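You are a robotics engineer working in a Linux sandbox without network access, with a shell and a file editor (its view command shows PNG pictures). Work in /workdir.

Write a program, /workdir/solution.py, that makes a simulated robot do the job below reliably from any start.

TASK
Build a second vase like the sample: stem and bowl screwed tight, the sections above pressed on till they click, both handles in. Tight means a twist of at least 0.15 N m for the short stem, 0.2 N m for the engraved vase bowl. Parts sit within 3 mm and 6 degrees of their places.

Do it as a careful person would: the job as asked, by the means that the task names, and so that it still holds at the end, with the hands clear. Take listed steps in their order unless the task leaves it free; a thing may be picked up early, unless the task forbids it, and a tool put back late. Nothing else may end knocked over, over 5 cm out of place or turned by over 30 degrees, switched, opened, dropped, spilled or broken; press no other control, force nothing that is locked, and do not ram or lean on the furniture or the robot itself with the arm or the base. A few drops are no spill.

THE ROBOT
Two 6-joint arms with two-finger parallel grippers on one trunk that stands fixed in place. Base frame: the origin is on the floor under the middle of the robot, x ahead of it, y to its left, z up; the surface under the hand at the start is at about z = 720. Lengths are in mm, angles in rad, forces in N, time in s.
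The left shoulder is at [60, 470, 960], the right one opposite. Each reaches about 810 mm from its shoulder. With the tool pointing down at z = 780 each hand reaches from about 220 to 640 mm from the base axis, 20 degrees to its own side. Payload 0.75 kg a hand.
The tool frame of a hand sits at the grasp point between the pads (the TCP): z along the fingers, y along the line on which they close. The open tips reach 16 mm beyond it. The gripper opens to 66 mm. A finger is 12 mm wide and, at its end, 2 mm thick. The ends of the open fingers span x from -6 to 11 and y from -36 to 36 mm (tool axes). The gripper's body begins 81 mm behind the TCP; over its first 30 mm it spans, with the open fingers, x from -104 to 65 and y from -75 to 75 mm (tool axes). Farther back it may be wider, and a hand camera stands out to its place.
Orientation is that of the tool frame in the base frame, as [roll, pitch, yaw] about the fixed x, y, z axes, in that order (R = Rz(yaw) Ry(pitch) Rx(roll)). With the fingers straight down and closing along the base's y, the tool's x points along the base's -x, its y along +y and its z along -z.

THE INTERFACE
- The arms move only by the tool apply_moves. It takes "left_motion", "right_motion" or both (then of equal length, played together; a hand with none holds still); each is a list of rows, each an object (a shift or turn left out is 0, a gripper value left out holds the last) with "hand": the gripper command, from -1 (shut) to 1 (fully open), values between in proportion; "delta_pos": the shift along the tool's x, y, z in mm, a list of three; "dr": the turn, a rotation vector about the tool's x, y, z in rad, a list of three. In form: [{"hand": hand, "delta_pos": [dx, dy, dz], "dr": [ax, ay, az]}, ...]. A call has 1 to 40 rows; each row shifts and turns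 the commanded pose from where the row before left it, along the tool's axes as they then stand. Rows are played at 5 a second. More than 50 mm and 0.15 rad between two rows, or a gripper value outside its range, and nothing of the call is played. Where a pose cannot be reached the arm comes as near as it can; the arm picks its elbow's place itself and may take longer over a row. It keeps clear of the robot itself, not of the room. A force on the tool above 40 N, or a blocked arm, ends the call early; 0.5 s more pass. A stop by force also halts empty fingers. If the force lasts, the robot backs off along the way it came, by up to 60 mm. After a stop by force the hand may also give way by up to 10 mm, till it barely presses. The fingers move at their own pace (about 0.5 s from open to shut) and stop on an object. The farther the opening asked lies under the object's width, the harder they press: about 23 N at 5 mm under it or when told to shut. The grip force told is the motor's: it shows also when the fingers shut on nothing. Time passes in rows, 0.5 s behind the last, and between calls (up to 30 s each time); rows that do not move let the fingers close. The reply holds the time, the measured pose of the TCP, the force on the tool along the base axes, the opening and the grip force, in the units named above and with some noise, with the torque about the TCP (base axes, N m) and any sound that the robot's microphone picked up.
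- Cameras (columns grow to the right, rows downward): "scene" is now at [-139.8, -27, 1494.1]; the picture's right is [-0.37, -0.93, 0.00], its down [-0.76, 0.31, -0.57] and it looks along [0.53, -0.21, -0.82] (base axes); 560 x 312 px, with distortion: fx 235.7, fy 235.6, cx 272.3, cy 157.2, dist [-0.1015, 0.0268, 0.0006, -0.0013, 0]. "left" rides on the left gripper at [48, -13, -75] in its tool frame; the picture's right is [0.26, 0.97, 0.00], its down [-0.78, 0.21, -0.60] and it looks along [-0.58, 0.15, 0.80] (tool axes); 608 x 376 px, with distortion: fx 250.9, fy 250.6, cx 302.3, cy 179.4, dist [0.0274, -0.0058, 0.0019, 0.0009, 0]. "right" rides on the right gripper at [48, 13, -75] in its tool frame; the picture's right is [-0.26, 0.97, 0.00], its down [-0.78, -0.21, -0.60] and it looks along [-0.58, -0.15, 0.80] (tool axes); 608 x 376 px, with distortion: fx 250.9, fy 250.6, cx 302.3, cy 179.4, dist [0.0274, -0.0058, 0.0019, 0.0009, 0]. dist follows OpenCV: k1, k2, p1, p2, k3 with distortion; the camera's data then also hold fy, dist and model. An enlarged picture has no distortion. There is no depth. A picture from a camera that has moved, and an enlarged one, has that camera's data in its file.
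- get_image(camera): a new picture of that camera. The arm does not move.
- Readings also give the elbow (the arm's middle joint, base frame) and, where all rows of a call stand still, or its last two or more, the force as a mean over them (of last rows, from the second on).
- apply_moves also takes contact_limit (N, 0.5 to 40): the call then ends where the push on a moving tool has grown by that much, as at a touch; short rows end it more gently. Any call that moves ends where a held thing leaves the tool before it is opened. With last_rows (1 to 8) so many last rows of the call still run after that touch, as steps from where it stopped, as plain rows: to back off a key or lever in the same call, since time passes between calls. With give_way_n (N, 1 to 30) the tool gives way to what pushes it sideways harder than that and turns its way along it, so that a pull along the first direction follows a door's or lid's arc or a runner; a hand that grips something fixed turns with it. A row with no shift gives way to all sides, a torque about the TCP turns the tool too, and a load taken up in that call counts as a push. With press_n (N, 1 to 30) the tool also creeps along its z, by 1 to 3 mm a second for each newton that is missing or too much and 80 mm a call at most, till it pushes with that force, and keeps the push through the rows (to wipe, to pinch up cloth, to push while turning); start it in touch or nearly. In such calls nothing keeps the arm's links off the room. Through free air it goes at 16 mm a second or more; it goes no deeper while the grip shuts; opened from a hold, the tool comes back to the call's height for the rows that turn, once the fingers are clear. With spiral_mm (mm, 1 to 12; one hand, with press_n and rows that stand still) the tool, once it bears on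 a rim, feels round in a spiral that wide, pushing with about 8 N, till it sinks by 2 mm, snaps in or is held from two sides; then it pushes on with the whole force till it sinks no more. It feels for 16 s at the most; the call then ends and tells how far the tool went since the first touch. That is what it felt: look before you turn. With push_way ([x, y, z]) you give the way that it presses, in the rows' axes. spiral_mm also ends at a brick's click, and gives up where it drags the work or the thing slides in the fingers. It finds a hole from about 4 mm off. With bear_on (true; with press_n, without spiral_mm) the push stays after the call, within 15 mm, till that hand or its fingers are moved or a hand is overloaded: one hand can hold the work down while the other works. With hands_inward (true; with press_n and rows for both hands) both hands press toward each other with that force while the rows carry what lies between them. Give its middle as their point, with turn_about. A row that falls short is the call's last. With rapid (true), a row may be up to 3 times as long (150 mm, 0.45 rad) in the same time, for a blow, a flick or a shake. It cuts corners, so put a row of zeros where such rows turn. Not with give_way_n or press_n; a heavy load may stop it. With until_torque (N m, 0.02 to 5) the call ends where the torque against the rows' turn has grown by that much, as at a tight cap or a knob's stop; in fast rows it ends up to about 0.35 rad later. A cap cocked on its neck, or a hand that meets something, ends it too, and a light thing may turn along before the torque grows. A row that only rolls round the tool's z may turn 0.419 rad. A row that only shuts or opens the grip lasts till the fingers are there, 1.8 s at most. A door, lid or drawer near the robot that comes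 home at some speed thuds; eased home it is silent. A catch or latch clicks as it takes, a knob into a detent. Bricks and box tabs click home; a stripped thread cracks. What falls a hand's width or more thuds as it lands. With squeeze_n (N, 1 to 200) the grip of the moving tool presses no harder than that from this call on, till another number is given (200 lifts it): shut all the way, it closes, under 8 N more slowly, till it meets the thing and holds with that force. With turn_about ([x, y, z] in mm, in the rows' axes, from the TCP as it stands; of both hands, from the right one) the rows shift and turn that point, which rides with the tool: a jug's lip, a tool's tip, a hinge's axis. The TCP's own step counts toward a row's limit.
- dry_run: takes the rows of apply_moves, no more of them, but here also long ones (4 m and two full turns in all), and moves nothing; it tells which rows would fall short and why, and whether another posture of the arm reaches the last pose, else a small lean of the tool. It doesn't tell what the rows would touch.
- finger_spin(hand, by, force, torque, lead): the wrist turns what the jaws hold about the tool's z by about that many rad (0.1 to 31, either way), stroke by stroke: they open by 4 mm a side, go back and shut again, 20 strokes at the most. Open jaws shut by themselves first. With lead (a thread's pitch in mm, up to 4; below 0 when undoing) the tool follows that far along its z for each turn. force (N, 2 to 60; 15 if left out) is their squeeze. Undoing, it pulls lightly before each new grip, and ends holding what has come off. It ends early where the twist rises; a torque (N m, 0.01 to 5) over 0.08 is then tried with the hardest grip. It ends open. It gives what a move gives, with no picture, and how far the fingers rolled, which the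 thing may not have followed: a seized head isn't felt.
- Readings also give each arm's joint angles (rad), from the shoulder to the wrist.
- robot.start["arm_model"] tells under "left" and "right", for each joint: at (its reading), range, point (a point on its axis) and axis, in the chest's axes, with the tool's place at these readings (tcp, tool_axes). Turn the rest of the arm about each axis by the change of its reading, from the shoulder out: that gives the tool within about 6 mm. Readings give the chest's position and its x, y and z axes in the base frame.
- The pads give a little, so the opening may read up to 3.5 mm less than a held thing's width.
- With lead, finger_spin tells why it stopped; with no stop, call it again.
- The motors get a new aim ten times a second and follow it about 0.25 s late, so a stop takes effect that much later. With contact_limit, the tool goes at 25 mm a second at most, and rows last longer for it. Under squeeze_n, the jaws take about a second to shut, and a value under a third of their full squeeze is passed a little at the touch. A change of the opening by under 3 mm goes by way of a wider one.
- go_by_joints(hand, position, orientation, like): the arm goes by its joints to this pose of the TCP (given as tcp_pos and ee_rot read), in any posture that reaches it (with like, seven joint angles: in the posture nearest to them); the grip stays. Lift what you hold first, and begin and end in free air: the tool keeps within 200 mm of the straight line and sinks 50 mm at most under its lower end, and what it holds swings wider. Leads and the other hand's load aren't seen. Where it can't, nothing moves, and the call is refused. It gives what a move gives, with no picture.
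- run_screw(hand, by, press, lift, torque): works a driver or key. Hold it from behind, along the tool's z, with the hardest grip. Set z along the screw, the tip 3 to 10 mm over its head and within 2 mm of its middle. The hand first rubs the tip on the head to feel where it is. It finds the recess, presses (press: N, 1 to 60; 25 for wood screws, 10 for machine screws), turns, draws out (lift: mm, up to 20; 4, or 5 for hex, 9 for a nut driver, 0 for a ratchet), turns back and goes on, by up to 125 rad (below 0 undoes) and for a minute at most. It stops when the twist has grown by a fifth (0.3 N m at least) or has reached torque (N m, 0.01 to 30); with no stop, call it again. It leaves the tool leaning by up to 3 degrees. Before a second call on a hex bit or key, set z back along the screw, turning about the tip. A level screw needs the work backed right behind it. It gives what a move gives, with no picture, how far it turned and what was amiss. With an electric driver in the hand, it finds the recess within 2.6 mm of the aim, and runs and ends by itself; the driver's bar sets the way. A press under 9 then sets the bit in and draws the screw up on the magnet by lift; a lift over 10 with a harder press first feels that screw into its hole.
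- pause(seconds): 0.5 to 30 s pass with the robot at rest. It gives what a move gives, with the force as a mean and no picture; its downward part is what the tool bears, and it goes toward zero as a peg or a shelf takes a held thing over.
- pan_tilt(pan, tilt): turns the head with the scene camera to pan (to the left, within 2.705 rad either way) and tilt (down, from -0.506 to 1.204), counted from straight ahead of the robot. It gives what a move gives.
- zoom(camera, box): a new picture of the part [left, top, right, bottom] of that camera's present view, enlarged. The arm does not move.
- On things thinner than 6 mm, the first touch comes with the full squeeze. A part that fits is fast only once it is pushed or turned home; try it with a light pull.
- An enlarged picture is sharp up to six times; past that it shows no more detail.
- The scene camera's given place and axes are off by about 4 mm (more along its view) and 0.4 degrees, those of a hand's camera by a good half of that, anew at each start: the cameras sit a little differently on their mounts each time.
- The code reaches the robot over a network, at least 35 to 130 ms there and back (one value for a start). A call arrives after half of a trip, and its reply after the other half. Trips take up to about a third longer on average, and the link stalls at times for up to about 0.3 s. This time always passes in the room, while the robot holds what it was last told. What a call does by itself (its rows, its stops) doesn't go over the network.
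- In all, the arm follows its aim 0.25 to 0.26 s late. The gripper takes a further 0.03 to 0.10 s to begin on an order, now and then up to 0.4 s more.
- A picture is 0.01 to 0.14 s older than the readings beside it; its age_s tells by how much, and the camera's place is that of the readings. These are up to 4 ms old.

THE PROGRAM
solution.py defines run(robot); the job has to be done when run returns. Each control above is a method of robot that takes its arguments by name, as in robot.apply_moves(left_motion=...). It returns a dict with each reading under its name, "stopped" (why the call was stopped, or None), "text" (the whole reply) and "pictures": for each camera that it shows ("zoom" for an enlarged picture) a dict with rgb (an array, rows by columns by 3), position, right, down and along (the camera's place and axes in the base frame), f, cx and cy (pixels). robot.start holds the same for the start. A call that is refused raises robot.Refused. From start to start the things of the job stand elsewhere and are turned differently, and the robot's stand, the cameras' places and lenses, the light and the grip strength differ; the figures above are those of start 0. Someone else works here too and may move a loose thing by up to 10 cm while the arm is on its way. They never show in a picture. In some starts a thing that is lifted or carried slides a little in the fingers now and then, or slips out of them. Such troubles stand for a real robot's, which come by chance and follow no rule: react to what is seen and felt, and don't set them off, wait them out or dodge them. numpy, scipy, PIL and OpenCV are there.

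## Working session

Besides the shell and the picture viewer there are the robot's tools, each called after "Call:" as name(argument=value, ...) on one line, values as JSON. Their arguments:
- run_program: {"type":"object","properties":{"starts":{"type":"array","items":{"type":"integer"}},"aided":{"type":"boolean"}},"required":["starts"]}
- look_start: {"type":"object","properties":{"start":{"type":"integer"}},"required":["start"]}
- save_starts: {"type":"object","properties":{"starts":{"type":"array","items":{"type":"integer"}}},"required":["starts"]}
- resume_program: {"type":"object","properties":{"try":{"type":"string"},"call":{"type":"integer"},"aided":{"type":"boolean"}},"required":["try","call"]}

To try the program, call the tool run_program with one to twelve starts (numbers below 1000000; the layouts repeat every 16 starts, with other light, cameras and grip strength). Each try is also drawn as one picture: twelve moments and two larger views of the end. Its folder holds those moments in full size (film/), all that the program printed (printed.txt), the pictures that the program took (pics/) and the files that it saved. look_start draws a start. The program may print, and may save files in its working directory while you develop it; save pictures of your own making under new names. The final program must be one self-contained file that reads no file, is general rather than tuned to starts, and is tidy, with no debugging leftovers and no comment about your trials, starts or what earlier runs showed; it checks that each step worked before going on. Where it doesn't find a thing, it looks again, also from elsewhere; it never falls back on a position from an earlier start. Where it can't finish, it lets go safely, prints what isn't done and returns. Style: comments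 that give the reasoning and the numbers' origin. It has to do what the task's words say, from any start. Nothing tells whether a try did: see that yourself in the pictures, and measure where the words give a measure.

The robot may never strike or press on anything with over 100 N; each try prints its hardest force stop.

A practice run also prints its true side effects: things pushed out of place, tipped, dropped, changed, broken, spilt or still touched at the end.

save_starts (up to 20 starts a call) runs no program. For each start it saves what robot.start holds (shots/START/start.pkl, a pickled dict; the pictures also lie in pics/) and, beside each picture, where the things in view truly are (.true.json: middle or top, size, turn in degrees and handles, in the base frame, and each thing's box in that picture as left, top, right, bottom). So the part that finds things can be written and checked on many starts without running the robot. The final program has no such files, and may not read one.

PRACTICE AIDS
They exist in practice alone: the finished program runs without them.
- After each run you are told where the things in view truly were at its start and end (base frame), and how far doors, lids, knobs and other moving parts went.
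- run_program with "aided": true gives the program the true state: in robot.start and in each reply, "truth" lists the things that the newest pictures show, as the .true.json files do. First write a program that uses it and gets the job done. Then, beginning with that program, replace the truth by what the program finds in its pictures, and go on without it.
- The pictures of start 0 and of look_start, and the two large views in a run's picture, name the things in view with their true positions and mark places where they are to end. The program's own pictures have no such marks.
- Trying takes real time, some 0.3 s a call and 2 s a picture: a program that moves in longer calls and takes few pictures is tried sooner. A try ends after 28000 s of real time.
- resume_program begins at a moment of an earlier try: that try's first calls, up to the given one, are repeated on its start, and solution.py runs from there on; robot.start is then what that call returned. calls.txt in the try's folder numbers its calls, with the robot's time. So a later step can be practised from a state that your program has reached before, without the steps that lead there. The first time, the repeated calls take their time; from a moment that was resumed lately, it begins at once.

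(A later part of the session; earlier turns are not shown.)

```bash
cd /workdir; cat src/g_plan.py src/a_geom.py
```

```text
# ---------------------------------------------------------------- choosing grasps and places

# Where the pads meet each part: height on the part, distance behind the fingertips, the gap they then
# read and the opening to come with. They hold the widest ring, the foot by its stud, a handle by its top.
Grip = collections.namedtuple('Grip', 'height depth gap opening')
GRIPS = {'foot': Grip(32, 6, 7.0, 36), 'bead': Grip(5.5, 2, 35.3, 56), 'stem': Grip(15, 4.5, 26.7, 50),
         'bowl': Grip(45, 5, 56.6, OPEN), 'band': Grip(8, 4, 58.0, OPEN), 'shoulder': Grip(7, 3.5, 57.4, OPEN),
         'collar': Grip(7.5, 3.5, 30.7, 52), 'neck': Grip(14, 4, 22.9, 46), 'knop': Grip(12, 5, 28.8, 52),
         'mouth': Grip(44, 7, 52.1, OPEN), 'handle': Grip(77.5, 6.5, 7.3, 32), 'block': Grip(16, 6, 49.0, OPEN)}
# A fallen part is held at the same ring, or else below the lugs, by the tube, by the bow; with less room to spare.
FALLEN_GRIPS = {name: grip._replace(depth=3.5, opening=min(grip.gap + 18, OPEN)) for name, grip in (
    GRIPS | {'shoulder': Grip(3, 0, 57.4, 0), 'mouth': Grip(8, 0, 19.5, 0)}).items()}
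Grasp = collections.namedtuple('Grasp', 'cost arm grip tool balls')     # tool: its pose in the part's frame
NO_GRASP = Grasp(math.inf, None, None, None, None)
AWKWARD = 2.5       # the cost from which another way is looked for


def pinch(name, towards, lean):
    """The tool's pose in a part's frame when the middles of the pads meet it. The fingers close level."""
    grip = GRIPS[name]
    return facing([6 if name == 'handle' else 0, 0, grip.height], towards, lean) @ frame([-PAD, 0, grip.depth - TIP])


def holds(name):
    """The costs and the poses of all ways to hold a part from its top."""
    if name == 'handle':    # leaning so that the hand will clear the vase's mouth
        ways = [(3 * abs(lean - 0.52), math.pi, lean) for lean in (0.42, 0.52, 0.65, 0.8)]
    else:
        free = {'shoulder': 0.55, 'block': 0.1}.get(name, math.pi)      # off the lugs; flat on the block's sides
        ways = [(2 * abs(lean) + 0.3 * (lean < 0), towards, lean) for towards in np.arange(36) * math.pi / 18
                if abs(wrap(towards, math.pi)) < free for lean in (0, 0.15, 0.3, 0.45, 0.6, 0.72, -0.2, -0.4, -0.6)]
    return np.array([way[0] for way in ways]), np.array([pinch(name, *way[1:]) for way in ways])


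def fallen_holds(name, pose):
    """The same for a part that has fallen over: from above, with the fingers closing across its axis or the handle's bow."""
    grip, bow = FALLEN_GRIPS[name], HANDLE.solids[0]
    spines = zip(bow.path[5:50:7], bow.along[5:50:7]) if name == 'handle' else [(UP * grip.height, UP)]
    costs, tools = [], []
    for P, along in spines:
        headings = heading(pose[:3, :3] @ along) + np.arange(0, 6, math.pi / 6 if pose[2, 2] < -0.95 else math.pi)
        for towards, lean, roll in itertools.product(headings, np.arange(-4, 5) * 0.2, (0, 0.2, -0.2, 0.4, -0.4)):
            T = frame(apply(pose, P), rot(roll * vec(math.cos(towards), math.sin(towards), 0))) @ facing([0, 0, 0], towards, lean)
            tool = inverse(pose) @ T @ frame([-PAD, 0, grip.depth - TIP])
            lowest = T[2, 3] + grip.depth * T[2, 2] - grip.opening / 2 * abs(T[2, 1])       # of the open fingertips
            if tool[2, 2] > -0.35 and (roll == 0 or lowest > TABLE + 1.5 and pose[2, 2] > -0.95):
                costs.append(2 * abs(lean) + 4 * abs(roll))
                tools.append(tool)
    return np.array(costs), np.array(tools)


def approach(name, pose, tools):
    """The tool's poses, on a new axis before the last two: at its grips on a part, over the part, and back for a look."""
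    height = PARTS[name].height - GRIPS[name].height + GRIPS[name].depth + 5
    over = shifted(pose @ tools, UP * (height if (pose[..., 2, 2] > 0.9).all() else 40))
    return np.stack([pose @ tools, over, over @ frame([0, 0, -78 if name == 'block' else -32])], -3)


def all_round(T, count=24, cost=0.0):
    return [(cost, T @ frame(R=rot(UP * 2 * math.pi * k / count))) for k in range(count)]


def crowding(room):
    """The cost of coming close to something. The balls are 3 to 8 mm bigger than the hand."""
    return np.where(room > 1, np.maximum(14 - room, 0) / 5, math.inf)


def strain(arm, gap, poses, posts):
    """The costs of series of tool poses (close to things, nearly stretched, wrist turned far), and their postures."""
    q = arm.postures(poses)
    able = np.isfinite(q).all((1, 2))
    costs = np.full(len(q), math.inf)
    if able.any():
        costs[able] = crowding(arm.room(q[able], posts, gap, low=True).min(1)) \
            + 3 * np.maximum(0.8 - q[able, :, 2].min(1), 0) + np.abs(q[able, 0]) @ vec(0, 0, 0, 0.5, 0, 0.15)
    return costs, q


class Planner(Cell):
    """Chooses the arm, the grasp and the place for each move."""

    @property
    def vase(self):
        return self.things['foot']

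    def piece(self, name):
        """A section's pose in the vase's frame; None if it isn't on yet."""
        return next((place for shape, place in self.vase.pieces if shape is SHAPES[name]), None)

    def grasps(self, name, pose, posts):
        """The ways in which either arm can take a part at a pose, the easiest first. Only the right one draws handles."""
        fallen = pose[2, 2] < 0.9
        grip, (prices, tools) = (FALLEN_GRIPS[name], fallen_holds(name, pose)) if fallen else (GRIPS[name], holds(name))
        found = []
        for arm in [self.right] if name == 'handle' and not fallen else self.arms.values():
            costs, q = strain(arm, grip.opening, approach(name, pose, tools), posts)
            costs += prices + self.whim * self.random.random(len(costs))
            able = costs < math.inf
            if able.any():
                found += [Grasp(cost, arm, grip, tool, balls)
                          for cost, tool, balls in zip(costs[able], tools[able], arm.balls(q[able], grip.opening))]
        return sorted(found, key=lambda grasp: grasp.cost)

    def best_goal(self, name, arm, tool, goals):
        """Of the goals (cost, pose of the part), the easiest one to reach with a grasp: its cost and pose."""
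        if not goals:
            return math.inf, None
        tools = np.array([goal for _, goal in goals]) @ tool
        posts = self.posts(name, 'foot') if goals[0][1][2, 3] > TABLE + 10 else self.posts(name)
        costs, _ = strain(arm, GRIPS[name].opening, np.stack([tools, shifted(tools, UP * 45)], 1), posts)
        costs += [cost for cost, _ in goals] + self.whim * self.random.random(len(costs))
        return costs.min(), goals[costs.argmin()][1]

    def easiest(self, name, posts):
        """The cost of the easiest grasp on a part, as it stands among some posts."""
        return min((grasp.cost for grasp in self.grasps(name, self.things[name].pose, posts)), default=math.inf)

    def plan(self, name, grasps, goals):
        """The easiest of the grasps that also reaches one of the goals, with the cost of both."""
        best, tried = NO_GRASP, collections.Counter()
        for grasp in grasps:
            kind = grasp.arm, round(grasp.tool[2, 0], 2)        # grasps of the same lean reach much the same goals
            tried[kind] += 1
            if grasp.cost < best.cost and tried[kind] <= 2:
                cost = grasp.cost + self.best_goal(name, grasp.arm, grasp.tool, goals)[0]
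                best = grasp._replace(cost=cost) if cost < best.cost else best
        return best

    def onward(self, name, arm):
        """The ways to hold a part from its top, with what it would cost an arm to bring it to the vase or to a resting place."""
        prices, tools = holds(name)
        if name == 'handle':        # the vase is turned to suit the arm
            return prices + 2 * (arm is self.left), tools
        ends = [(2.0, self.resting_places(name))] + ([(0.0, self.seats(name))] if ORDER[len(self.vase.pieces)] == name else [])
        leans = tools[:, 2, 0].round(2)
        for lean in set(leans):
            prices[leans == lean] += min(price + self.best_goal(name, arm, tools[leans == lean][0], goals)[0] for price, goals in ends)
        return prices, tools

    def meeting(self, name, giver, hold, gap, prices, tools):
        """The easiest way to pass a part in the air from a hand, which has it at the pose `hold`, to the other one.

        Returns the cost, the giver's pose, and the one of the tools (poses in the part's frame) that the taker comes to.
        """
        taker, opening, posts, count = giver.other, GRIPS[name].opening, self.posts(name), 5000
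        # The fingers pass between each other, where their balls are 5 mm too big each.
        prices = prices + crowding(between_balls(placed(hand_balls(opening), tools), placed(hand_balls(gap), inverse(hold))) + 10)
        k = self.random.choice(np.argsort(prices)[:12], count)
        part = np.tile(np.eye(4), (count, 1, 1))
        part[:, :3, :3] = Rotation.from_quat(self.random.normal(size=(count, 4))).as_matrix()
        part[:, :3, 3] = self.random.uniform([300, -170, TABLE + 90], [560, 170, TABLE + 340], (count, 3))
        costs, postures = prices[k] + (part[:, 2, 3] - TABLE) / 200, []
        for arm, T, width in ((giver, part @ inverse(hold), gap), (taker, part @ tools[k], opening)):
            q = arm.postures(np.stack([T, T @ frame([0, 0, -75])], 1), loosely=True)
            costs[np.isnan(q).any((1, 2))] = math.inf
            able = costs < math.inf
            if not able.any():
                return math.inf, None, None
            strained = np.maximum(np.c_[0.9 - q[able, :, 2], 0.8 - q[able, :, 4], np.abs(q[able, 0, 3:]) - [1.5, 1.8, 2.5]], 0)
            costs[able] += 3 * strained.sum(1) + crowding(arm.room(q[able], posts, width).min(1) - 25)
            postures.append(q[:, 0])
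        first, second = (arm.balls(q[able]) for arm, q in zip((giver, taker), postures))
        forearms = np.minimum(between_balls(first[:, -5:], second), between_balls(first, second[:, -5:]))
        costs[able] += crowding(forearms - 25)
        best = costs.argmin()
        return costs[best], part[best] @ inverse(hold), tools[k[best]]

    def pickup(self, name):
        """The easiest grasp on a fallen part from which the other hand can take it over."""
        best, grasps = NO_GRASP, self.grasps(name, self.things[name].pose, self.posts(name))
        for arm in self.arms.values():
            onward = self.onward(name, arm.other)
            for grasp in [grasp for grasp in grasps if grasp.arm is arm][:12]:
                if grasp.cost + onward[0].min() + 1 < best.cost:
                    cost = grasp.cost + self.meeting(name, arm, inverse(grasp.tool), grasp.grip.gap, *onward)[0]
                    best = grasp._replace(cost=cost) if cost < best.cost else best
        if best.arm is None:
            raise Trouble(f'no hand can pick up the fallen {name}')
        return best

    def seats(self, name):
        """The poses in which a section may sit on the vase, each with a cost."""
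        seat = self.vase.pose @ frame(UP * SEATS[name])
        if name == 'shoulder':      # best with a lug toward the arm that brings the handles
            seat = seat @ frame(R=rot(UP * (heading(self.right.chain.shoulder - self.vase.place) - heading(seat[:3, 0]))))
            return [(2 * abs(wrap(k * math.pi / 12, math.pi)), T) for k, (_, T) in enumerate(all_round(seat))]
        if name == 'mouth':         # on the sample a petal points along the lugs
            return all_round(seat @ frame(R=self.piece('shoulder')[:3, :3]), 8)
        return all_round(seat)

    @staticmethod
    def tower(site, name):
        """The posts of the vase when a section's turn comes. It wanders by a centimetre while it is screwed."""
        count = ORDER.index(name)
        posts = Thing(KIT['sample'][:count], frame(site)).posts()
        return [(x, y, radius + 10, top) for x, y, radius, top in posts]

    def free_places(self, name, room, posts):
        """Places for a thing with some mm of room to the posts; among the kit, where the table is known to be."""
        known = np.array([post for thing in self.things.values() for post in thing.posts()] + self.vacated)
        radius = PARTS[name].radius
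        front, back = max((known[:, 0] - known[:, 2]).min() + radius + 15, PLATE_EDGE + 95), known[:, 0].max()
        right, left = known[:, 1].min() + radius, known[:, 1].max() + 60
        places = np.array([(x, y, TABLE) for x in np.arange(front, max(back, front + 1), 12) for y in np.arange(right, left, 12)])
        return places[distance(np.c_[places, np.full(len(places), radius)], posts) > room]

    def resting_places(self, name, reserved=()):
        """Poses on the table, with costs, from which a thing is easily taken: parts by the left hand, handles by the right.

        reserved: posts that will be there later.
        """
        thing, posts = self.things[name], self.posts(name) + list(reserved)
        places = self.free_places(name, 22, posts)
        costs = np.linalg.norm(places - thing.place, axis=1) / 500
        if len(places) == 0:
            return []
        if name == 'block':
            poses = np.array([frame(P, thing.pose[:3, :3]) for P in places])
            for _, place in thing.pieces[1:]:
                tools = approach('handle', poses @ place, pinch('handle', math.pi, 0.52))
                costs += strain(self.right, GRIPS['handle'].opening, tools, posts)[0]
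            return [(costs[k], poses[k]) for k in np.argsort(costs)[:60] if costs[k] < math.inf]
        poses = np.array([frame(P, rot(UP * heading(P - self.left.chain.shoulder))) for P in places])
        costs += np.min([2 * lean + strain(self.left, GRIPS[name].opening, approach(name, poses, pinch(name, 0, lean)), posts)[0]
                         for lean in (0, 0.3)], axis=0)
        # Both the easiest places and the easy ones nearest to the right arm, which may have to bring it.
        nearest = costs + np.linalg.norm(places - self.right.chain.shoulder, axis=1) / 40
        chosen = set(np.argsort(costs)[:6]) | set(np.argsort(nearest)[:30:3])
        return [goal for k in chosen if costs[k] < math.inf for goal in all_round(poses[k], 12, costs[k])]

    def on_site(self, name, places):
        """Whether a loose part would have to make way for the foot at each of the places."""
        return np.linalg.norm((places - self.things[name].place)[..., :2], axis=-1) < SHAPES['foot'].radius + SHAPES[name].radius + 16

    def choose_site(self):
        """Where to build: in easy reach of both arms, and so that the growing vase stands in the way of few parts."""
        foot, places = self.vase, self.free_places('foot', 16, self.posts(*ORDER))
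        places = np.vstack([foot.place, places])
        to_left, to_right = (np.linalg.norm((places - arm.chain.shoulder)[:, :2], axis=1) for arm in self.arms.values())
        # Beyond 490 mm the left hand can't stand upright over the mouth, beyond 675 the right can't bring a handle.
        costs = (np.maximum(to_left - 450, 0) + np.maximum(to_right - 630, 0) + 20 * np.maximum(to_left - 485, 0)
                 + 20 * np.maximum(to_right - 670, 0)) / 40 + self.whim * self.random.random(len(places))
        costs += np.maximum(PLATE_EDGE + 115 - places[:, 0], 0) / 25      # the vase wanders, and the table ends near the plate
        costs[0] -= 1.0
        # The left hand has to swing all round while it screws.
        costs += crowding(distance(np.c_[places + UP * 165, 90 + 0 * costs], self.posts(*ORDER)) + 14) * 3
        order = np.argsort(costs)[:120]
        for count, name in enumerate(ORDER[1:], 1):
            grasps = self.grasps(name, self.things[name].pose, self.posts(*ORDER[:count + 1]))[:200:2]
            prices, balls = np.array([grasp.cost for grasp in grasps]), np.array([grasp.balls for grasp in grasps])
            for k in order:
                if self.on_site(name, places[k]):
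                    costs[k] += 1.5 * AWKWARD
                elif grasps:
                    extra = np.min(prices + crowding(distance(balls, self.tower(places[k], name)).min((1, 2)))) - prices[0]
                    costs[k] += min(extra, AWKWARD)     # at worst the part is set aside first
        return places[order[np.argmin(costs[order])]]
import collections
import contextlib
import itertools
import math

import cv2
import numpy as np
from scipy.interpolate import CubicSpline
from scipy.linalg import block_diag
from scipy.spatial import ConvexHull
from scipy.spatial.transform import Rotation

TABLE = 720.0
UP = np.array([0.0, 0.0, 1.0])
DOWN = np.diag([-1.0, 1.0, -1.0])       # tool axes with the fingers straight down


# ---------------------------------------------------------------- geometry

def vec(*values):
    return np.array(values, float)


def norm(v):
    return float(np.linalg.norm(v))


def unit(v):
    return v / np.maximum(np.linalg.norm(v, axis=-1, keepdims=True), 1e-9)


def rot(v):
    return cv2.Rodrigues(np.array(v, float))[0]


def rotvec(R):
    return Rotation.from_matrix(R).as_rotvec()


def wrap(angle, period=2 * math.pi):
    return (angle + period / 2) % period - period / 2


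def frame(p=(0, 0, 0), R=np.eye(3)):
    T = np.eye(4)
    T[:3, :3], T[:3, 3] = R, p
    return T


def inverse(T):
    return frame(-T[:3, :3].T @ T[:3, 3], T[:3, :3].T)


def apply(T, P):
    return np.asarray(P, float) @ T[:3, :3].T + T[:3, 3]


def shifted(T, by):
    return frame(by) @ T


def placed(balls, T):
    """Balls (centre, radius) at one pose, or at each of a stack of them."""
    centres = balls[:, :3] @ np.swapaxes(T[..., :3, :3], -1, -2) + T[..., None, :3, 3]
    return np.concatenate([centres, np.broadcast_to(balls[:, 3:], centres.shape[:-1] + (1,))], -1)


def twist(x, centre):
    """The motion that shifts `centre` by x[:3] and turns about it by x[3:]."""
    R = rot(x[3:])
    return frame(centre + x[:3] - R @ centre, R)


def difference(A, B):
    """Shift and turn (base axes) that take pose B to pose A."""
    return np.concatenate([A[..., :3, 3] - B[..., :3, 3], rotvec(A[..., :3, :3] @ np.swapaxes(B[..., :3, :3], -1, -2))], -1)


def swing(a, b):
    """The shortest turn from direction a to direction b, as a rotation vector."""
    axis = np.cross(unit(a), unit(b))
    return unit(axis) * math.atan2(norm(axis), unit(a) @ unit(b))


def upright(T, about):
    """The pose T, turned about a point so that its z is vertical."""
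    return twist(np.r_[0, 0, 0, swing(T[:3, 2], UP)], about) @ T


def heading(v):
    return np.arctan2(v[..., 1], v[..., 0])


def facing(P, towards, lean=0.0, turn=0.0):
    """A tool pose whose fingers lean from straight down toward a heading; its camera is behind them."""
    return frame(P, rot(UP * towards) @ rot([0, -lean, 0]) @ DOWN @ rot([0, 0, turn]))
```

```bash
cd /workdir; cat src/d_vision.py; cat dev/wrap.py; cat dev/drops.py
```

```text
# ---------------------------------------------------------------- pictures

def likeness(rgb, colour, grey):
    """How much white-balanced colours look like a material, from 0 to 1. `grey` is the table's brightness."""
    r, g, b = rgb[..., 0], rgb[..., 1], rgb[..., 2]
    light = (r + g + b) / 3
    yellow, red = (g - b) / (light + 12), (r - g) / (light + 12)
    if colour == 'brass':
        return np.clip((yellow - 0.06) / 0.14, 0, 1) * np.clip((0.42 - red) / 0.2, 0, 1)
    if colour == 'copper':
        return np.clip((red - 0.15) / 0.2, 0, 1)
    if colour == 'wood':
        return np.clip((red - 0.06) / 0.1, 0, 1) * np.clip((0.6 - red) / 0.15, 0, 1)
    level = (light / grey - 1.05) / 0.2 if colour == 'white' else (0.62 - light / grey) / 0.3
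    return np.clip(level, 0, 1) * np.clip((0.25 - np.maximum(yellow, red)) / 0.12, 0, 1)


class View:
    """A picture and its camera. The pose has x to the right, y down and z along the view."""

    def __init__(self, picture, pose=None, table=(128, 128, 128)):
        axes = np.transpose([picture['right'], picture['down'], picture['along']])
        self.pose = frame(picture['position'], Rotation.from_matrix(axes).as_matrix()) if pose is None else pose
        self.focal = vec(picture['f'], picture.get('fy', picture['f']))
        self.middle = vec(picture['cx'], picture['cy'])
        self.dist = picture.get('dist')
        self.grey = float(np.mean(table))       # the grey table, as this camera shows it, sets the white balance
        self.rgb = np.float32(picture['rgb']) * np.float32(self.grey / np.array(table))
        self.size = vec(*self.rgb.shape[1::-1])
        self.fingers = []                       # of the camera's own hand, as bodies in the camera's frame
        self.cache = {}

    @property
    def screens(self):
        """The parts of the robot that hide things in this picture."""
        return [Body(PLATE, np.eye(4))] + [Body(body.shape, self.pose @ body.pose) for body in self.fingers]

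    @property
    def eye(self):
        return self.pose[:3, 3]

    def depth(self, P):
        return (np.asarray(P) - self.eye) @ self.pose[:3, 2]

    def project(self, P):
        local = (np.asarray(P) - self.eye) @ self.pose[:3, :3]
        xy = local[..., :2] / np.maximum(local[..., 2:], 1.0)
        if self.dist is not None:
            k1, k2, p1, p2, k3 = self.dist
            x, y = xy[..., 0], xy[..., 1]
            r2 = np.minimum(x * x + y * y, 2.5)
            gain = 1 + r2 * (k1 + r2 * (k2 + r2 * k3))
            xy = np.stack([x * gain + 2 * p1 * x * y + p2 * (r2 + 2 * x * x),
                           y * gain + p1 * (r2 + 2 * y * y) + 2 * p2 * x * y], -1)
        return xy * self.focal + self.middle

    def ground(self, uv, z):
        """The point at height z that a pixel shows."""
        xy = (uv - self.middle) / self.focal
        if self.dist is not None:
            xy = cv2.undistortPoints(xy.reshape(1, 1, 2), np.eye(3), np.array(self.dist, float)).ravel()
        ray = self.pose[:3, :3] @ vec(*xy, 1)
        return self.eye + ray * (z - self.eye[2]) / min(ray[2], -0.05)

    def shows(self, P, border=0.0):
        uv = self.project(P)
        return (self.depth(P) > 15) & (uv > border).all(-1) & (uv < self.size - 1 - border).all(-1)

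    def scale(self, P):
        """Pixels per millimetre at P."""
        return self.focal[0] / max(float(self.depth(P)), 20.0)

    def blurred(self, sigma):
        sigma = round(1.25 ** round(math.log(sigma, 1.25)), 2)
        if sigma not in self.cache:
            self.cache[sigma] = cv2.GaussianBlur(self.rgb, (0, 0), sigma)
        return self.cache[sigma]

    def like(self, colour, shrink=1):
        if (colour, shrink) not in self.cache:
            small = cv2.resize(self.rgb, None, fx=1 / shrink, fy=1 / shrink, interpolation=cv2.INTER_AREA)
            self.cache[colour, shrink] = cv2.GaussianBlur(likeness(small, colour, self.grey), (0, 0), 0.8)
        return self.cache[colour, shrink]


def sample(image, uv):
    uv = np.float32(uv)
    return cv2.remap(image, uv[..., 0], uv[..., 1], cv2.INTER_LINEAR, borderMode=cv2.BORDER_REPLICATE)


def spread(shift, turn):
    """The covariance of independent shifts (mm) and turns (rad)."""
    return np.diag(np.maximum(np.r_[np.broadcast_to(shift, 3), np.broadcast_to(turn, 3)], 1e-5) ** 2.0)


class Mover:
    """Six unknowns of a fit: a shift of `centre` and a turn about it, with their spreads beforehand."""

    def __init__(self, centre, shift, turn):
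        self.centre, self.cov = np.array(centre, float), spread(shift, turn)
        self.weight, self.x, self.motion = np.linalg.inv(self.cov), np.zeros(6), np.eye(4)

    def advance(self, step):
        self.x = np.r_[self.x[:3] + step[:3], rotvec(rot(step[3:]) @ rot(self.x[3:]))]
        self.motion = twist(self.x, self.centre)


def moved(pose, mover):
    return pose if mover is None else mover.motion @ pose


def hidden(P, eye, bodies):
    """Which of the points P some body hides from the eye."""
    result = np.zeros(len(P), bool)
    if len(P) == 0 or len(bodies) == 0:
        return result
    poses = np.array([moved(body.pose, body.mover) for body in bodies])
    centres = np.einsum('nij,nj->ni', poses[:, :3, :3], [body.shape.middle for body in bodies]) + poses[:, :3, 3] - eye
    rays = unit(P - eye)
    reach = np.array([body.shape.bound for body in bodies])
    crossed = (np.sum(centres ** 2, axis=1) - (rays @ centres.T) ** 2 < reach ** 2).any(0)
    for k in np.flatnonzero(crossed):
        back = inverse(poses[k])
        start, end = apply(back, P), apply(back, eye)
        ray, length = unit(end - start), np.linalg.norm(end - start, axis=1)
        for solid in bodies[k].shape.solids:
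            along = np.sum((solid.centre - start) * ray, axis=1)
            half = solid.bound ** 2 - np.sum((solid.centre - start) ** 2, axis=1) + along ** 2
            near, far = np.maximum(along - np.sqrt(np.abs(half)), 0.3), np.minimum(along + np.sqrt(np.abs(half)), length)
            i = np.flatnonzero((half > 0) & (far > near) & ~result)
            if len(i):
                t = near[i, None] + (far - near)[i, None] * np.linspace(0, 1, 40) ** 1.3
                result[i] = solid.inside(start[i, None] + ray[i, None] * t[..., None]).any(1)
    return result


class Outline:
    """The visible contour points of a body in a view, with their normals in the picture."""

    def __init__(self, view, body, scene, pixels=6.0, screened=True):
        pose, scene = moved(body.pose, body.mover), scene + view.screens * screened
        self.scale = view.scale(pose[:3, 3])
        self.spacing = max(pixels / self.scale, 1.0)
        eye = apply(inverse(pose), view.eye)
        P, along, out, rim = merged([s.contour(eye, self.spacing) for s in body.shape.solids])
        P, along, out = apply(pose, P), along @ pose[:3, :3].T, out @ pose[:3, :3].T
        keep = view.shows(P, 3) & (np.linalg.norm(np.cross(along, unit(view.eye - P)), axis=1) > 0.2)
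        keep[keep] = ~hidden(P[keep] + 0.45 * out[keep], view.eye, scene)
        self.P, along, out, self.rim = P[keep], along[keep], out[keep], rim[keep]
        self.uv = view.project(self.P)
        self.tangent = unit(view.project(self.P + 0.1 * along) - self.uv)
        normal = self.tangent[:, ::-1] * [1, -1]
        flip = np.sum(normal * (view.project(self.P + 0.1 * out) - self.uv), axis=1) < 0
        self.normal = np.where(flip[:, None], -normal, normal)
        # Where the outline runs across something of the same colour, the colour tells nothing.
        free = np.flatnonzero(self.rim)
        beyond = self.P[free] + out[free] + 150 * unit(self.P[free] + out[free] - view.eye)
        self.rim[free] = ~hidden(beyond, view.eye, [b for b in scene if b.shape.colour == body.shape.colour])
        self.colour = body.shape.colour

    def edges(self, view, reach):
        """For each point the offsets (pixels along the normal) and weights of the best edges within reach."""
        step = max(reach / 14, 0.5)
        wide = max(step, 0.8)
        lag = int(round(wide / step))
        offsets = np.arange(-17 - lag, 18 + lag) * step
        line = self.uv[:, None] + self.normal[:, None] * offsets[:, None]
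        rgb = np.mean([sample(view.blurred(0.7 * wide), line + self.tangent[:, None] * t) for t in (-2, 0, 2)], axis=0)
        change = rgb[:, 2 * lag:] - rgb[:, :-2 * lag]
        light = change.mean(-1)
        strength = np.sqrt(light ** 2 + 2 * np.sum((change - light[..., None]) ** 2, -1))
        offsets, rgb = offsets[lag:-lag], rgb[:, lag:-lag]
        a, b, c = strength[:, 2:-4], strength[:, 3:-3], strength[:, 4:-2]
        place = offsets[3:-3] + step * np.clip(0.5 * (a - c) / np.minimum(a - 2 * b + c, -1e-6), -0.5, 0.5)
        contrast = (b / (rgb[:, 3:-3].mean(-1) + 25)) ** 2
        weight = np.where((b >= a) & (b > c), contrast / (contrast + 0.08 ** 2), 0)
        like = likeness(rgb, self.colour, view.grey)
        inner, outer = like[:, :-6], like[:, 6:]
        weight *= np.where(self.rim[:, None], 0.15 + 0.25 * inner + 0.6 * np.clip(inner - outer, 0, 1), 0.4)
        best = np.argsort(-weight, axis=1)[:, :5]
        return np.take_along_axis(place, best, 1), np.take_along_axis(weight, best, 1)

    def slopes(self, view, mover):
        """How far each point moves along its normal, in pixels, per unknown of the mover."""
        gradient = np.stack([np.sum((view.project(self.P + d) - self.uv) * self.normal, 1) for d in 0.1 * np.eye(3)], 1) / 0.1
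        return np.c_[gradient, np.cross(self.P - mover.centre - mover.x[:3], gradient)]


def fit(views, bodies, reaches):
    """Moves the movers of bodies and cameras till the bodies' contours lie on the pictures' edges.

    views: (view, mover or None). reaches: how far (mm) edges are sought in each round.
    Returns for each body its number of contour points, and how many of them found an edge.
    """
    movers = list(dict.fromkeys(m for m in [b.mover for b in bodies] + [m for _, m in views] if m is not None))
    slot = {m: slice(6 * i, 6 * i + 6) for i, m in enumerate(movers)}
    prior = block_diag(*[m.weight for m in movers])
    poses, counts = [view.pose for view, _ in views], np.zeros((len(bodies), 2))
    for reach in reaches:
        terms = []
        for view, camera in views:
            for k, body in enumerate(bodies):
                outline = Outline(view, body, bodies) if body.drawn else None
                if outline is None or len(outline.P) == 0:
                    continue
                pixels = max(reach * outline.scale, 2.5)
                J = np.zeros((len(outline.P), len(prior)))
                for mover, sign in ((body.mover, 1), (camera, -1)):
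                    if mover is not None:
                        J[:, slot[mover]] += sign * outline.slopes(view, mover)
                ones = np.ones(len(J))
                # The shapes are good to about 0.12 mm; points closer than 3 mm err together.
                terms.append((J, *outline.edges(view, pixels), ones * pixels,
                              ones * math.hypot(0.35, 0.12 * outline.scale), ones * min(outline.spacing / 3, 1), ones * k))
        if not terms:
            return 0 * counts
        J, place, weight, pixels, noise, share, owner = merged(terms)
        before, step = np.concatenate([m.x for m in movers]), np.zeros(len(prior))
        for narrowing in (0.6, 0.45, 0.35, 0.25, 0.2, 0.15, 0.15):
            sigma = np.maximum(pixels * narrowing, 1.3 * noise)
            pull = weight * np.exp(-0.5 * ((place - (J @ step)[:, None]) / sigma[:, None]) ** 2)
            total = pull.sum(1)
            trust = share * total / (total + 0.1) / np.maximum(0.5 * sigma, noise) ** 2
            aim = (pull * place).sum(1) / np.maximum(total, 1e-9)
            normal = J.T @ (J * trust[:, None]) + prior
            step = np.linalg.solve(normal, J.T @ (trust * aim) - prior @ before)
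        cov = np.linalg.inv(normal)
        for m in movers:
            m.advance(step[slot[m]])
            m.cov = cov[slot[m], slot[m]]
        for (view, camera), pose in zip(views, poses):
            view.pose = moved(pose, camera)
        found = (weight * (np.abs(place - (J @ step)[:, None]) < 2 * noise[:, None] + 0.3)).max(1) > 0.12
        counts = np.c_[np.bincount(owner.astype(int), minlength=len(bodies)), np.bincount(owner.astype(int), found, len(bodies))]
    return counts


def share(counts):
    """The part of some bodies' contour points that found an edge; 0 if hardly any are in view."""
    points, found = np.reshape(counts, (-1, 2)).sum(0)
    return found / max(points, 25)


def best_shift(view, bodies, scene, reach):
    """The shift in the picture, up to `reach` pixels, that best puts the bodies' colours inside their outlines.

    Returns the shift and a score, which is near 1 where the colour ends all along the outline.
    """
    shrink = int(max(reach / 20, view.scale(bodies[0].pose[:3, 3]) / 1.5)) + 1
    steps = np.arange(-int(reach / shrink), int(reach / shrink) + 1)
    shifts = np.stack(np.meshgrid(steps, steps), -1).reshape(-1, 2)
    score, count = np.zeros(len(shifts)), 0
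    for body in bodies:
        outline = Outline(view, body, scene, 3 * shrink)
        uv, normal = (outline.uv[outline.rim] + 0.5) / shrink - 0.5, outline.normal[outline.rim]
        if len(uv):
            inner, outer = (sample(view.like(outline.colour, shrink), shifts[:, None] + uv + side * normal) for side in (-1.6, 1.6))
            score += np.sum(np.maximum(inner - outer, -0.2) + 0.15 * inner, axis=1)
            count += len(uv)
    score = score / max(count, 12) - 0.05 * np.sum(shifts ** 2, axis=1) * (shrink / max(reach, 1)) ** 2
    return shifts[score.argmax()] * shrink, score.max()


def drift(view, bodies, scene, P, reach):
    """How far (mm, up to `reach`, across the view) some bodies near P show from where they are thought to be."""
    shift, score = best_shift(view, bodies, scene, reach * view.scale(P))
    return view.pose[:3, :2] @ shift / view.scale(P) * (score > 0.2)


def track(view, bodies, P, reach):
    """Fits some bodies, as one piece that is up to `reach` mm off the point P, to a view. Returns the match and their motion."""
    mover = Mover(P, reach / 2, 0.08)
    mover.advance(np.r_[drift(view, bodies, bodies, P, reach), 0, 0, 0])
    counts = fit([(view, None)], [Body(body.shape, body.pose, mover) for body in bodies], (max(reach / 3, 4), 3, 2, 1.4, 1))
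    return share(counts), mover.motion


# ---------------------------------------------------------------- finding things on the table

def slide_onto(view, thing, others, reach):
    """Slides a thing over the table, by up to `reach` mm, to where the view shows its colours. Returns the score."""
    bodies, P = thing.bodies(), thing.middle
    shift, score = best_shift(view, bodies, bodies + others, reach * view.scale(P))
    thing.pose = shifted(thing.pose, view.ground(view.project(P) + shift, P[2]) - P)
    return score


def exposure(view, thing, others):
< truncated lines 291-360 >
    for thing in chosen:
        view = best_view(views, thing, others)
        if handles:     # they settle the turn that the rest leaves open
            options = [Thing(handles, thing.pose @ frame(R=R)) for R in (turns(1, 4) if shape.fold else turns(1, 70))]
            thing.pose = max(options, key=lambda o: best_shift(view, o.bodies(), others, 6 * view.scale(o.middle))[1]).pose
        yield pin_down(view, thing, others), thing


def search(views, wanted, known, allowed, tumbled):
    """Finds the wanted things (name: pieces) in the views, beside the known ones. The best matches are given out first.

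    allowed: tells the places to search. tumbled: whether parts may have fallen over.
    """
    found = {}
    # The big things come first, so that their brass is not taken for loose parts.
    for names in [[name] for name in wanted if len(wanted[name]) > 1] + [[name for name in wanted if len(wanted[name]) == 1]]:
        matches = [(*match, name) for name in names
                   for match in candidates(views, wanted[name], known + list(found.values()), allowed, tumbled)]
        for match, thing, name in sorted(matches, key=lambda entry: -entry[0]):
            if match > enough(thing) and name not in found and not overlap(thing, known + list(found.values())):
                found[name] = thing
    return found


# ================================================================ development wrapper
import pickle, io, base64, zlib, sys, time, traceback
np.set_printoptions(precision=2, suppress=True, linewidth=200)
NAMES={'vase foot':'foot','black foot bead':'bead','short stem':'stem','engraved vase bowl':'bowl','copper band':'band','lugged shoulder':'shoulder','copper collar':'collar','black neck':'neck','round knop':'knop','fluted mouth':'mouth','handle block':'block','sample vase':'sample','sample sign':'sign'}
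STD = ('time_s', 'left_', 'right_', 'chest', 'head pan')
LOG, STATE, OUT, CUR = [], None, '.', [None]
class REPLIES:
    def append(x):
        if OUT == '.':
            with open('replay.stream', 'ab') as f: pickle.dump(x, f)
def log(*a):
    j = CUR[0]; LOG.append('%4d %4.0f ' % (j.ncalls, j.now) + ' '.join(str(x) for x in a))
def extra(r): return ' | '.join(l for l in r['text'].split('\n') if not l.startswith(STD) and 'joints allow' not in l)
def _registry(robot):
    reg = {'robot': robot}
    reg.update({'class ' + k: v for k, v in globals().items() if isinstance(v, type) and v.__module__ == Arm.__module__})
    reg.update({'shape ' + k: v for k, v in SHAPES.items()})
    reg.update({'const ' + k: v for k, v in globals().items() if isinstance(v, Shape)})
    return reg
def freeze(job):
    ids = {id(v): k for k, v in _registry(job.robot).items()}
    class P(pickle.Pickler):
        def persistent_id(s, o):
            if isinstance(o, np.ndarray) and o.size > 100000: return 'blank %s' % ' '.join(map(str, o.shape))
            return ids.get(id(o))
    f = io.BytesIO(); P(f).dump(job)
    return base64.b64encode(zlib.compress(f.getvalue())).decode()
def thaw(robot, state):
    reg = _registry(robot)
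    class U(pickle.Unpickler):
        def persistent_load(s, k): return np.zeros([int(x) for x in k.split()[1:]], np.float32) if k.startswith('blank') else reg[k]
    job = U(io.BytesIO(zlib.decompress(base64.b64decode(state)))).load()
    if not hasattr(job, 'outline'):
        job.outline = ConvexHull([p[:2] for p in job.vacated] + [t.place[:2] for t in job.things.values()]) if job.step else None
    for a in job.arms.values(): a.__dict__.setdefault('shut', False); a.__dict__.setdefault('force', np.zeros(3))
    return job
def overlay(view, bodies, text):
    im = np.ascontiguousarray(np.clip(view.rgb, 0, 255).astype(np.uint8)[:, :, ::-1])
    for b in bodies:
        if b.drawn:
            o = Outline(view, b, bodies, 7)
            for p, k in zip(o.uv, o.rim): cv2.circle(im, tuple(int(x) for x in p * 16), 14, (0, 255, 0) if k else (255, 0, 255), -1, cv2.LINE_AA, 4)
    if view.pose[2, 1] > 0: im = np.ascontiguousarray(im[::-1, ::-1])
    cv2.putText(im, text, (3, 14), 0, 0.5, (0, 255, 255), 1)
    return im
_fit = fit
def fit(views, bodies, reaches):
    counts = _fit(views, bodies, reaches); who = sys._getframe(1).f_code.co_name; j = CUR[0]
    if who in ('pin_down', 'track'): who = sys._getframe(2).f_code.co_name
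    if j is not None and who not in ('candidates', 'lug_error'):
        j.counts = counts; j.fitted = (views, bodies)
        if OUT != '.':
            for view, _ in views[:2]:
                name = '%04d_%s' % (getattr(view, 'index', 0), who)
                cv2.imwrite('%s/%s.jpg' % (OUT, name), overlay(view, bodies, name + ' %.2f' % share(counts)))
    return counts
_pin_down = pin_down
def pin_down(view, thing, others):
    match = _pin_down(view, thing, others); CUR[0] and setattr(CUR[0], 'match', match)
    if sys._getframe(2).f_code.co_name == 'draw_handle': log('      block match %.2f' % match, 'z %.0f' % (thing.place[2] - TABLE))
    return match
_track = track
def track(view, bodies, P, reach):
    match, motion = _track(view, bodies, P, reach)
    if sys._getframe(1).f_code.co_name == 'hand_over': log('      track %.2f' % match, apply(motion, P) - P, np.degrees(rotvec(motion[:3, :3])).round(1))
    return match, motion
class DArm(Arm):
    def take(s, reply):
        Arm.take(s, reply); s.force = np.array(reply[s.hand + '_wrist_force'])
    def settle(s, T, point=(0, 0, 0), within=0.6):
        n = s.cell.ncalls; r = Arm.settle(s, T, point, within); e = apply(T, point) - apply(s.tool, point)
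        log('      settle', s.cell.ncalls - n, 'calls', e, np.degrees(difference(T, s.tool)[3:]).round(1), 'elbow %.2f' % s.q[2]); return r
    def lower(s, by, stride, **k):
        T = s.tool
        try: Arm.lower(s, by, stride, **k)
        finally: log('      lower %.1f' % by, s.tool[:3, 3] - T[:3, 3] + UP * by, 'F', s.force)
    def close_on(s, thing, width, squeeze=FULL):
        try: Arm.close_on(s, thing, width, squeeze)
        finally: log('      close gap', s.gap, 'of', width, 'hold', s.hold[:3, 3] if s.held else None)
    def skim(s, goal, posts):
        path = Arm.skim(s, goal, posts)
        if path is None: log('      skim none')
        else:
            z = (s.tool_at(path) @ s.hold)[:, 2, 3] - TABLE; log('      skim', len(path), 'load height %.0f max %.0f end %.0f' % (z[0], z.max(), z[-1]))
        return path
    def press(s, force, rows=2):
        z = s.tool[:3, 3]; Arm.press(s, force, rows)
        if force: log('      press', force, s.tool[:3, 3] - z, 'F', s.force)
    def orbit(s, angle, sink=0.):
        z = s.tool[:3, 3]; Arm.orbit(s, angle, sink); log('      orbit %.1f' % angle, s.tool[:3, 3] - z, 'F', s.force, 'tz', s.torque[2], 'gap', s.gap)
    def touch_down(s):
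        z = s.tool[:3, 3]; Arm.touch_down(s); log('      touch', s.tool[:3, 3] - z, 'F', s.force)
    def learn(s):
        Arm.learn(s); res = [difference(seen, s.tool_at(q) @ s.mount) for q, seen, _ in s.sightings]
        log('   learn', s.hand, len(res), 'offs', np.degrees(s.offsets).round(1), 'base', s.base.round(1), 'res', np.array([norm(r[:3]) for r in res]).round(1))
class DJob(Job):
    def __init__(s, robot):
        s.ncalls, s.now, s.true, s.step = 0, 0., {}, 0; CUR[0] = s; s.note(robot.start.get('truth'))
        Job.__init__(s, robot)
        for arm in s.arms.values(): arm.__class__ = DArm
    def __getstate__(s): return {k: v for k, v in s.__dict__.items() if k not in ('fitted',)}
    def note(s, truth):
        for t in truth or []: s.true[NAMES.get(t['name'], t['name'])] = t
    def call(s, name, **kw):
        s.ncalls += 1
        try: r = Job.call(s, name, **kw)
        except s.robot.Refused as e:
            REPLIES.append((s.ncalls, name, str(e))); log('#', name, 'REFUSED', e); raise
        s.note(r.get('truth')); s.now = r.get('time_s', s.now)
        if OUT == '.':
            REPLIES.append((s.ncalls, name, {**r, 'pictures': {k: {**p, 'rgb': cv2.imencode('.png', np.asarray(p['rgb']), [cv2.IMWRITE_PNG_COMPRESSION, 1])[1]} for k, p in r.get('pictures', {}).items() if name in ('zoom', 'get_image')}}))
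        if 'left_tcp_pos' in r and extra(r): log('#', name, extra(r)[:300])
        return r
    def look(s, camera, at=None, span=30.):
        v = Job.look(s, camera, at, span); v.index = s.ncalls
        return v
    def err(s, name):
        t = s.true.get(name)
        return (s.things[name].place[:2] - t['centre'][:2]).round(1) if t and name in s.things else ''
    def confirm(s, name, views):
        P = s.things[name].place; ok = Job.confirm(s, name, views)
        log('   confirm', name, ok, 'match %.2f' % s.match, 'moved', (s.things[name].place - P).round(1) if ok else '', 'err', s.err(name)); return ok
    def seek(s, views):
        before = set(s.missing); Job.seek(s, views)
        if before: log('   seek found', [(n, s.things[n].middle.round().tolist(), 'tilt %.0f' % math.degrees(math.acos(min(s.things[n].pose[2, 2], 1)))) if len(before) < 5 else n for n in before - set(s.missing)], 'missing', list(s.missing))
    def examine(s, name):
        log('  examine', name, {k: v for k, v in s.true.get(name, {}).items() if k in ('centre', 'tilt', 'yaw')}); Job.examine(s, name)
    def lug_error(s):
        e = Job.lug_error(s); log('   lug error %.2f' % e); return e
    def meeting(s, name, giver, *a):
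        r = Job.meeting(s, name, giver, *a)
        if giver.held is not None: log('   meeting cost %.1f' % r[0], r[1] is not None and r[1][:3, 3], r[1] is not None and r[1][:3, 2])
        return r
    def hand_over(s, name):
        log('  hand_over', name, 'from', s.holder(name).hand); Job.hand_over(s, name)
    def survey(s):
        Job.survey(s); log('   errors', ' '.join('%s %s' % (n, s.err(n)) for n in s.things), 'head', difference(s.head_error @ s.lenses['scene'].pose, s.lenses['scene'].pose)[:3])
    def choose_site(s):
        site = Job.choose_site(s); log('   site', site, 'from', s.vase.place); return site
    def seize(s, name, grasp, *a):
        log('  take', name, grasp.arm.hand, 'lean %.2f cost %.1f' % (-math.asin(grasp.tool[2, 0]), grasp.cost)); Job.seize(s, name, grasp, *a)
    def put(s, name, goals):
        Job.put(s, name, goals); log('  put', name, s.things[name].place)
    def regard(s, arm):
        H = arm.hold; Job.regard(s, arm); d = difference(arm.hold, H); log('      regard %.2f' % share(s.counts), d[:3], np.degrees(d[3:]).round(1))
    def watch(s, arm, P, busy):
        q = arm.q; ok = Job.watch(s, arm, P, busy); eye = apply(arm.tool, arm.mount[:3, 3])
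        log('   watch', arm.hand, ok, 'moved' if norm(q - arm.q) > 0.02 else 'stays', 'far %.0f slope %.2f' % (norm(eye - P), unit(eye - P)[2])); return ok
    def observe(s, arm, joint, first=False):
        V, H, n = s.vase.pose, arm.hold, len(s.vase.pieces); pose = None
        try: pose = Job.observe(s, arm, joint, first)
        finally:
            c = s.counts; side = s.fitted[0][-1][0]; d = (side.pose @ inverse(arm.other.tool @ arm.other.mount)); P = apply(V, joint)
            txt = 'vase %d:%.2f' % (c[:n, 0].sum(), share(c[:n])) + ' top %d:%.2f' % (c[n - 1, 0], share(c[n - 1])) + ' fing %.2f' % share(c[n])
            if arm.held is not None: txt += ' part %d:%.2f slid %s' % (c[n + 1, 0], share(c[n + 1]), (arm.hold - H)[:3, 3].round(1))
            txt += ' vase %s cam %s' % ((apply(s.vase.pose, joint) - P).round(1), (apply(d, P) - P).round(1))
            if pose is not None:
                rel = inverse(s.vase.pose) @ pose; lat = s.vase.pose[:3, :3] @ ((rel[:3, 3] - joint) * [1, 1, 0])
                txt += ' rel %s z %.1f tilt %.1f' % (lat[:2], rel[2, 3], math.degrees(norm(swing(rel[:3, 2], UP))))
            log('    observe', 'first' * first, txt)
        return pose
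    def recover(s, keep):
        log(' RECOVER')
        try: Job.recover(s, keep)
        finally:
            for n in s.missing: log('   truth of missing', n, {k: v for k, v in s.true.get(n, {}).items() if k != 'box'})
    def persist(s, step, *args):
        def logged(*a):
            try: return step(*a)
            except (Trouble, s.robot.Refused) as t:
                log(' TROUBLE', t, ' < '.join(f.name for f in traceback.extract_tb(t.__traceback__)[::-1][:6])); print(s.ncalls, step.__name__, args, end=' '); raise
        Job.persist(s, logged, *args)
def run(robot):
    t0 = time.time(); job = CUR[0] = DJob(robot) if STATE is None else thaw(robot, STATE); states = {}
    start = {k: v for k, v in robot.start.items()}
    try:
        steps = job.steps()
        for k in range(job.step, min(len(steps), LAST)):
            job.step = k; states[k] = (job.ncalls, freeze(job)); log('STEP', k, steps[k][0], 'real %.0f' % (time.time() - t0))
            try: job.persist(*steps[k][1:])
            except Trouble:
                job.give_up(); print('Not done: ' + '; '.join(what for what, *_ in steps[k:])); return
        job.step = k + 1; states[k + 1] = (job.ncalls, freeze(job))
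        print('The vase is built.' if LAST >= len(steps) else 'stopped')
    except Exception:
        print(traceback.format_exc()[-900:])
    finally:
        log('END real %.0f cpu %.0f' % (time.time() - t0, time.process_time())); print(LOG[-1])
        open(OUT + '/log.txt', 'w').write('\n'.join(LOG) + '\n')
        if OUT == '.': pickle.dump(dict(start=start, states=states), open('replay.pkl', 'wb'))
LAST = 99

# ---- practice only: lets parts fall on purpose
DROPS = {324.3: ['stem', 'band', 'knop'], 366.8: ['bowl', 'collar', 'handle'], 456.7: ['shoulder', 'neck', 'mouth'],
         448.5: ['stem', 'shoulder', 'handle'], 355.5: ['neck', 'knop', 'mouth'], 401.2: ['band', 'collar', 'handle']}
_insert = Job.insert
def _dropping(s, arm, *a, **k):
    name = next(n for n in s.things if s.things[n] is arm.held)
    if not hasattr(s, 'drops'): s.drops = list(DROPS.get(s.robot.start['left_tcp_pos'][0], []))
    if name in s.drops:
        s.drops.remove(name); best = (math.inf, None); rng = np.random.default_rng(s.ncalls); thing = arm.held
        for _ in range(600):
            P = thing.middle + (s.vase.place - thing.place) * rng.uniform(0, 0.7) + rng.normal(0, 30, 3); P[2] = TABLE + thing.shape.bound + 14
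            R = rot(unit(rng.normal(0, 1, 3) * [1, 1, 0]) * rng.uniform(0.9, 1.2)) @ thing.pose[:3, :3]
            T = frame(P, R) @ frame(-UP * thing.shape.height / 2) @ inverse(arm.hold); q = arm.postures(T)
            if np.isfinite(q).all() and P[0] > 280 and arm.room(q, s.posts(), low=True) > 15:
                cost = np.abs(q - arm.q).sum() / 3 - min(distance(np.r_[P[:2], TABLE, 0], s.posts()), 80) / 30
                if cost < best[0]: best = (cost, T)
        if best[1] is not None:
            s.go(arm, best[1]); log(' DROP', name, thing.middle.round(), thing.pose[:3, 2]); arm.let_go(OPEN); s.miss(thing)
            s.call('pause', seconds=2)
            raise Trouble('dropped on purpose')
        log(' NO DROP', name)
    return _insert(s, arm, *a, **k)
Job.insert = _dropping
```

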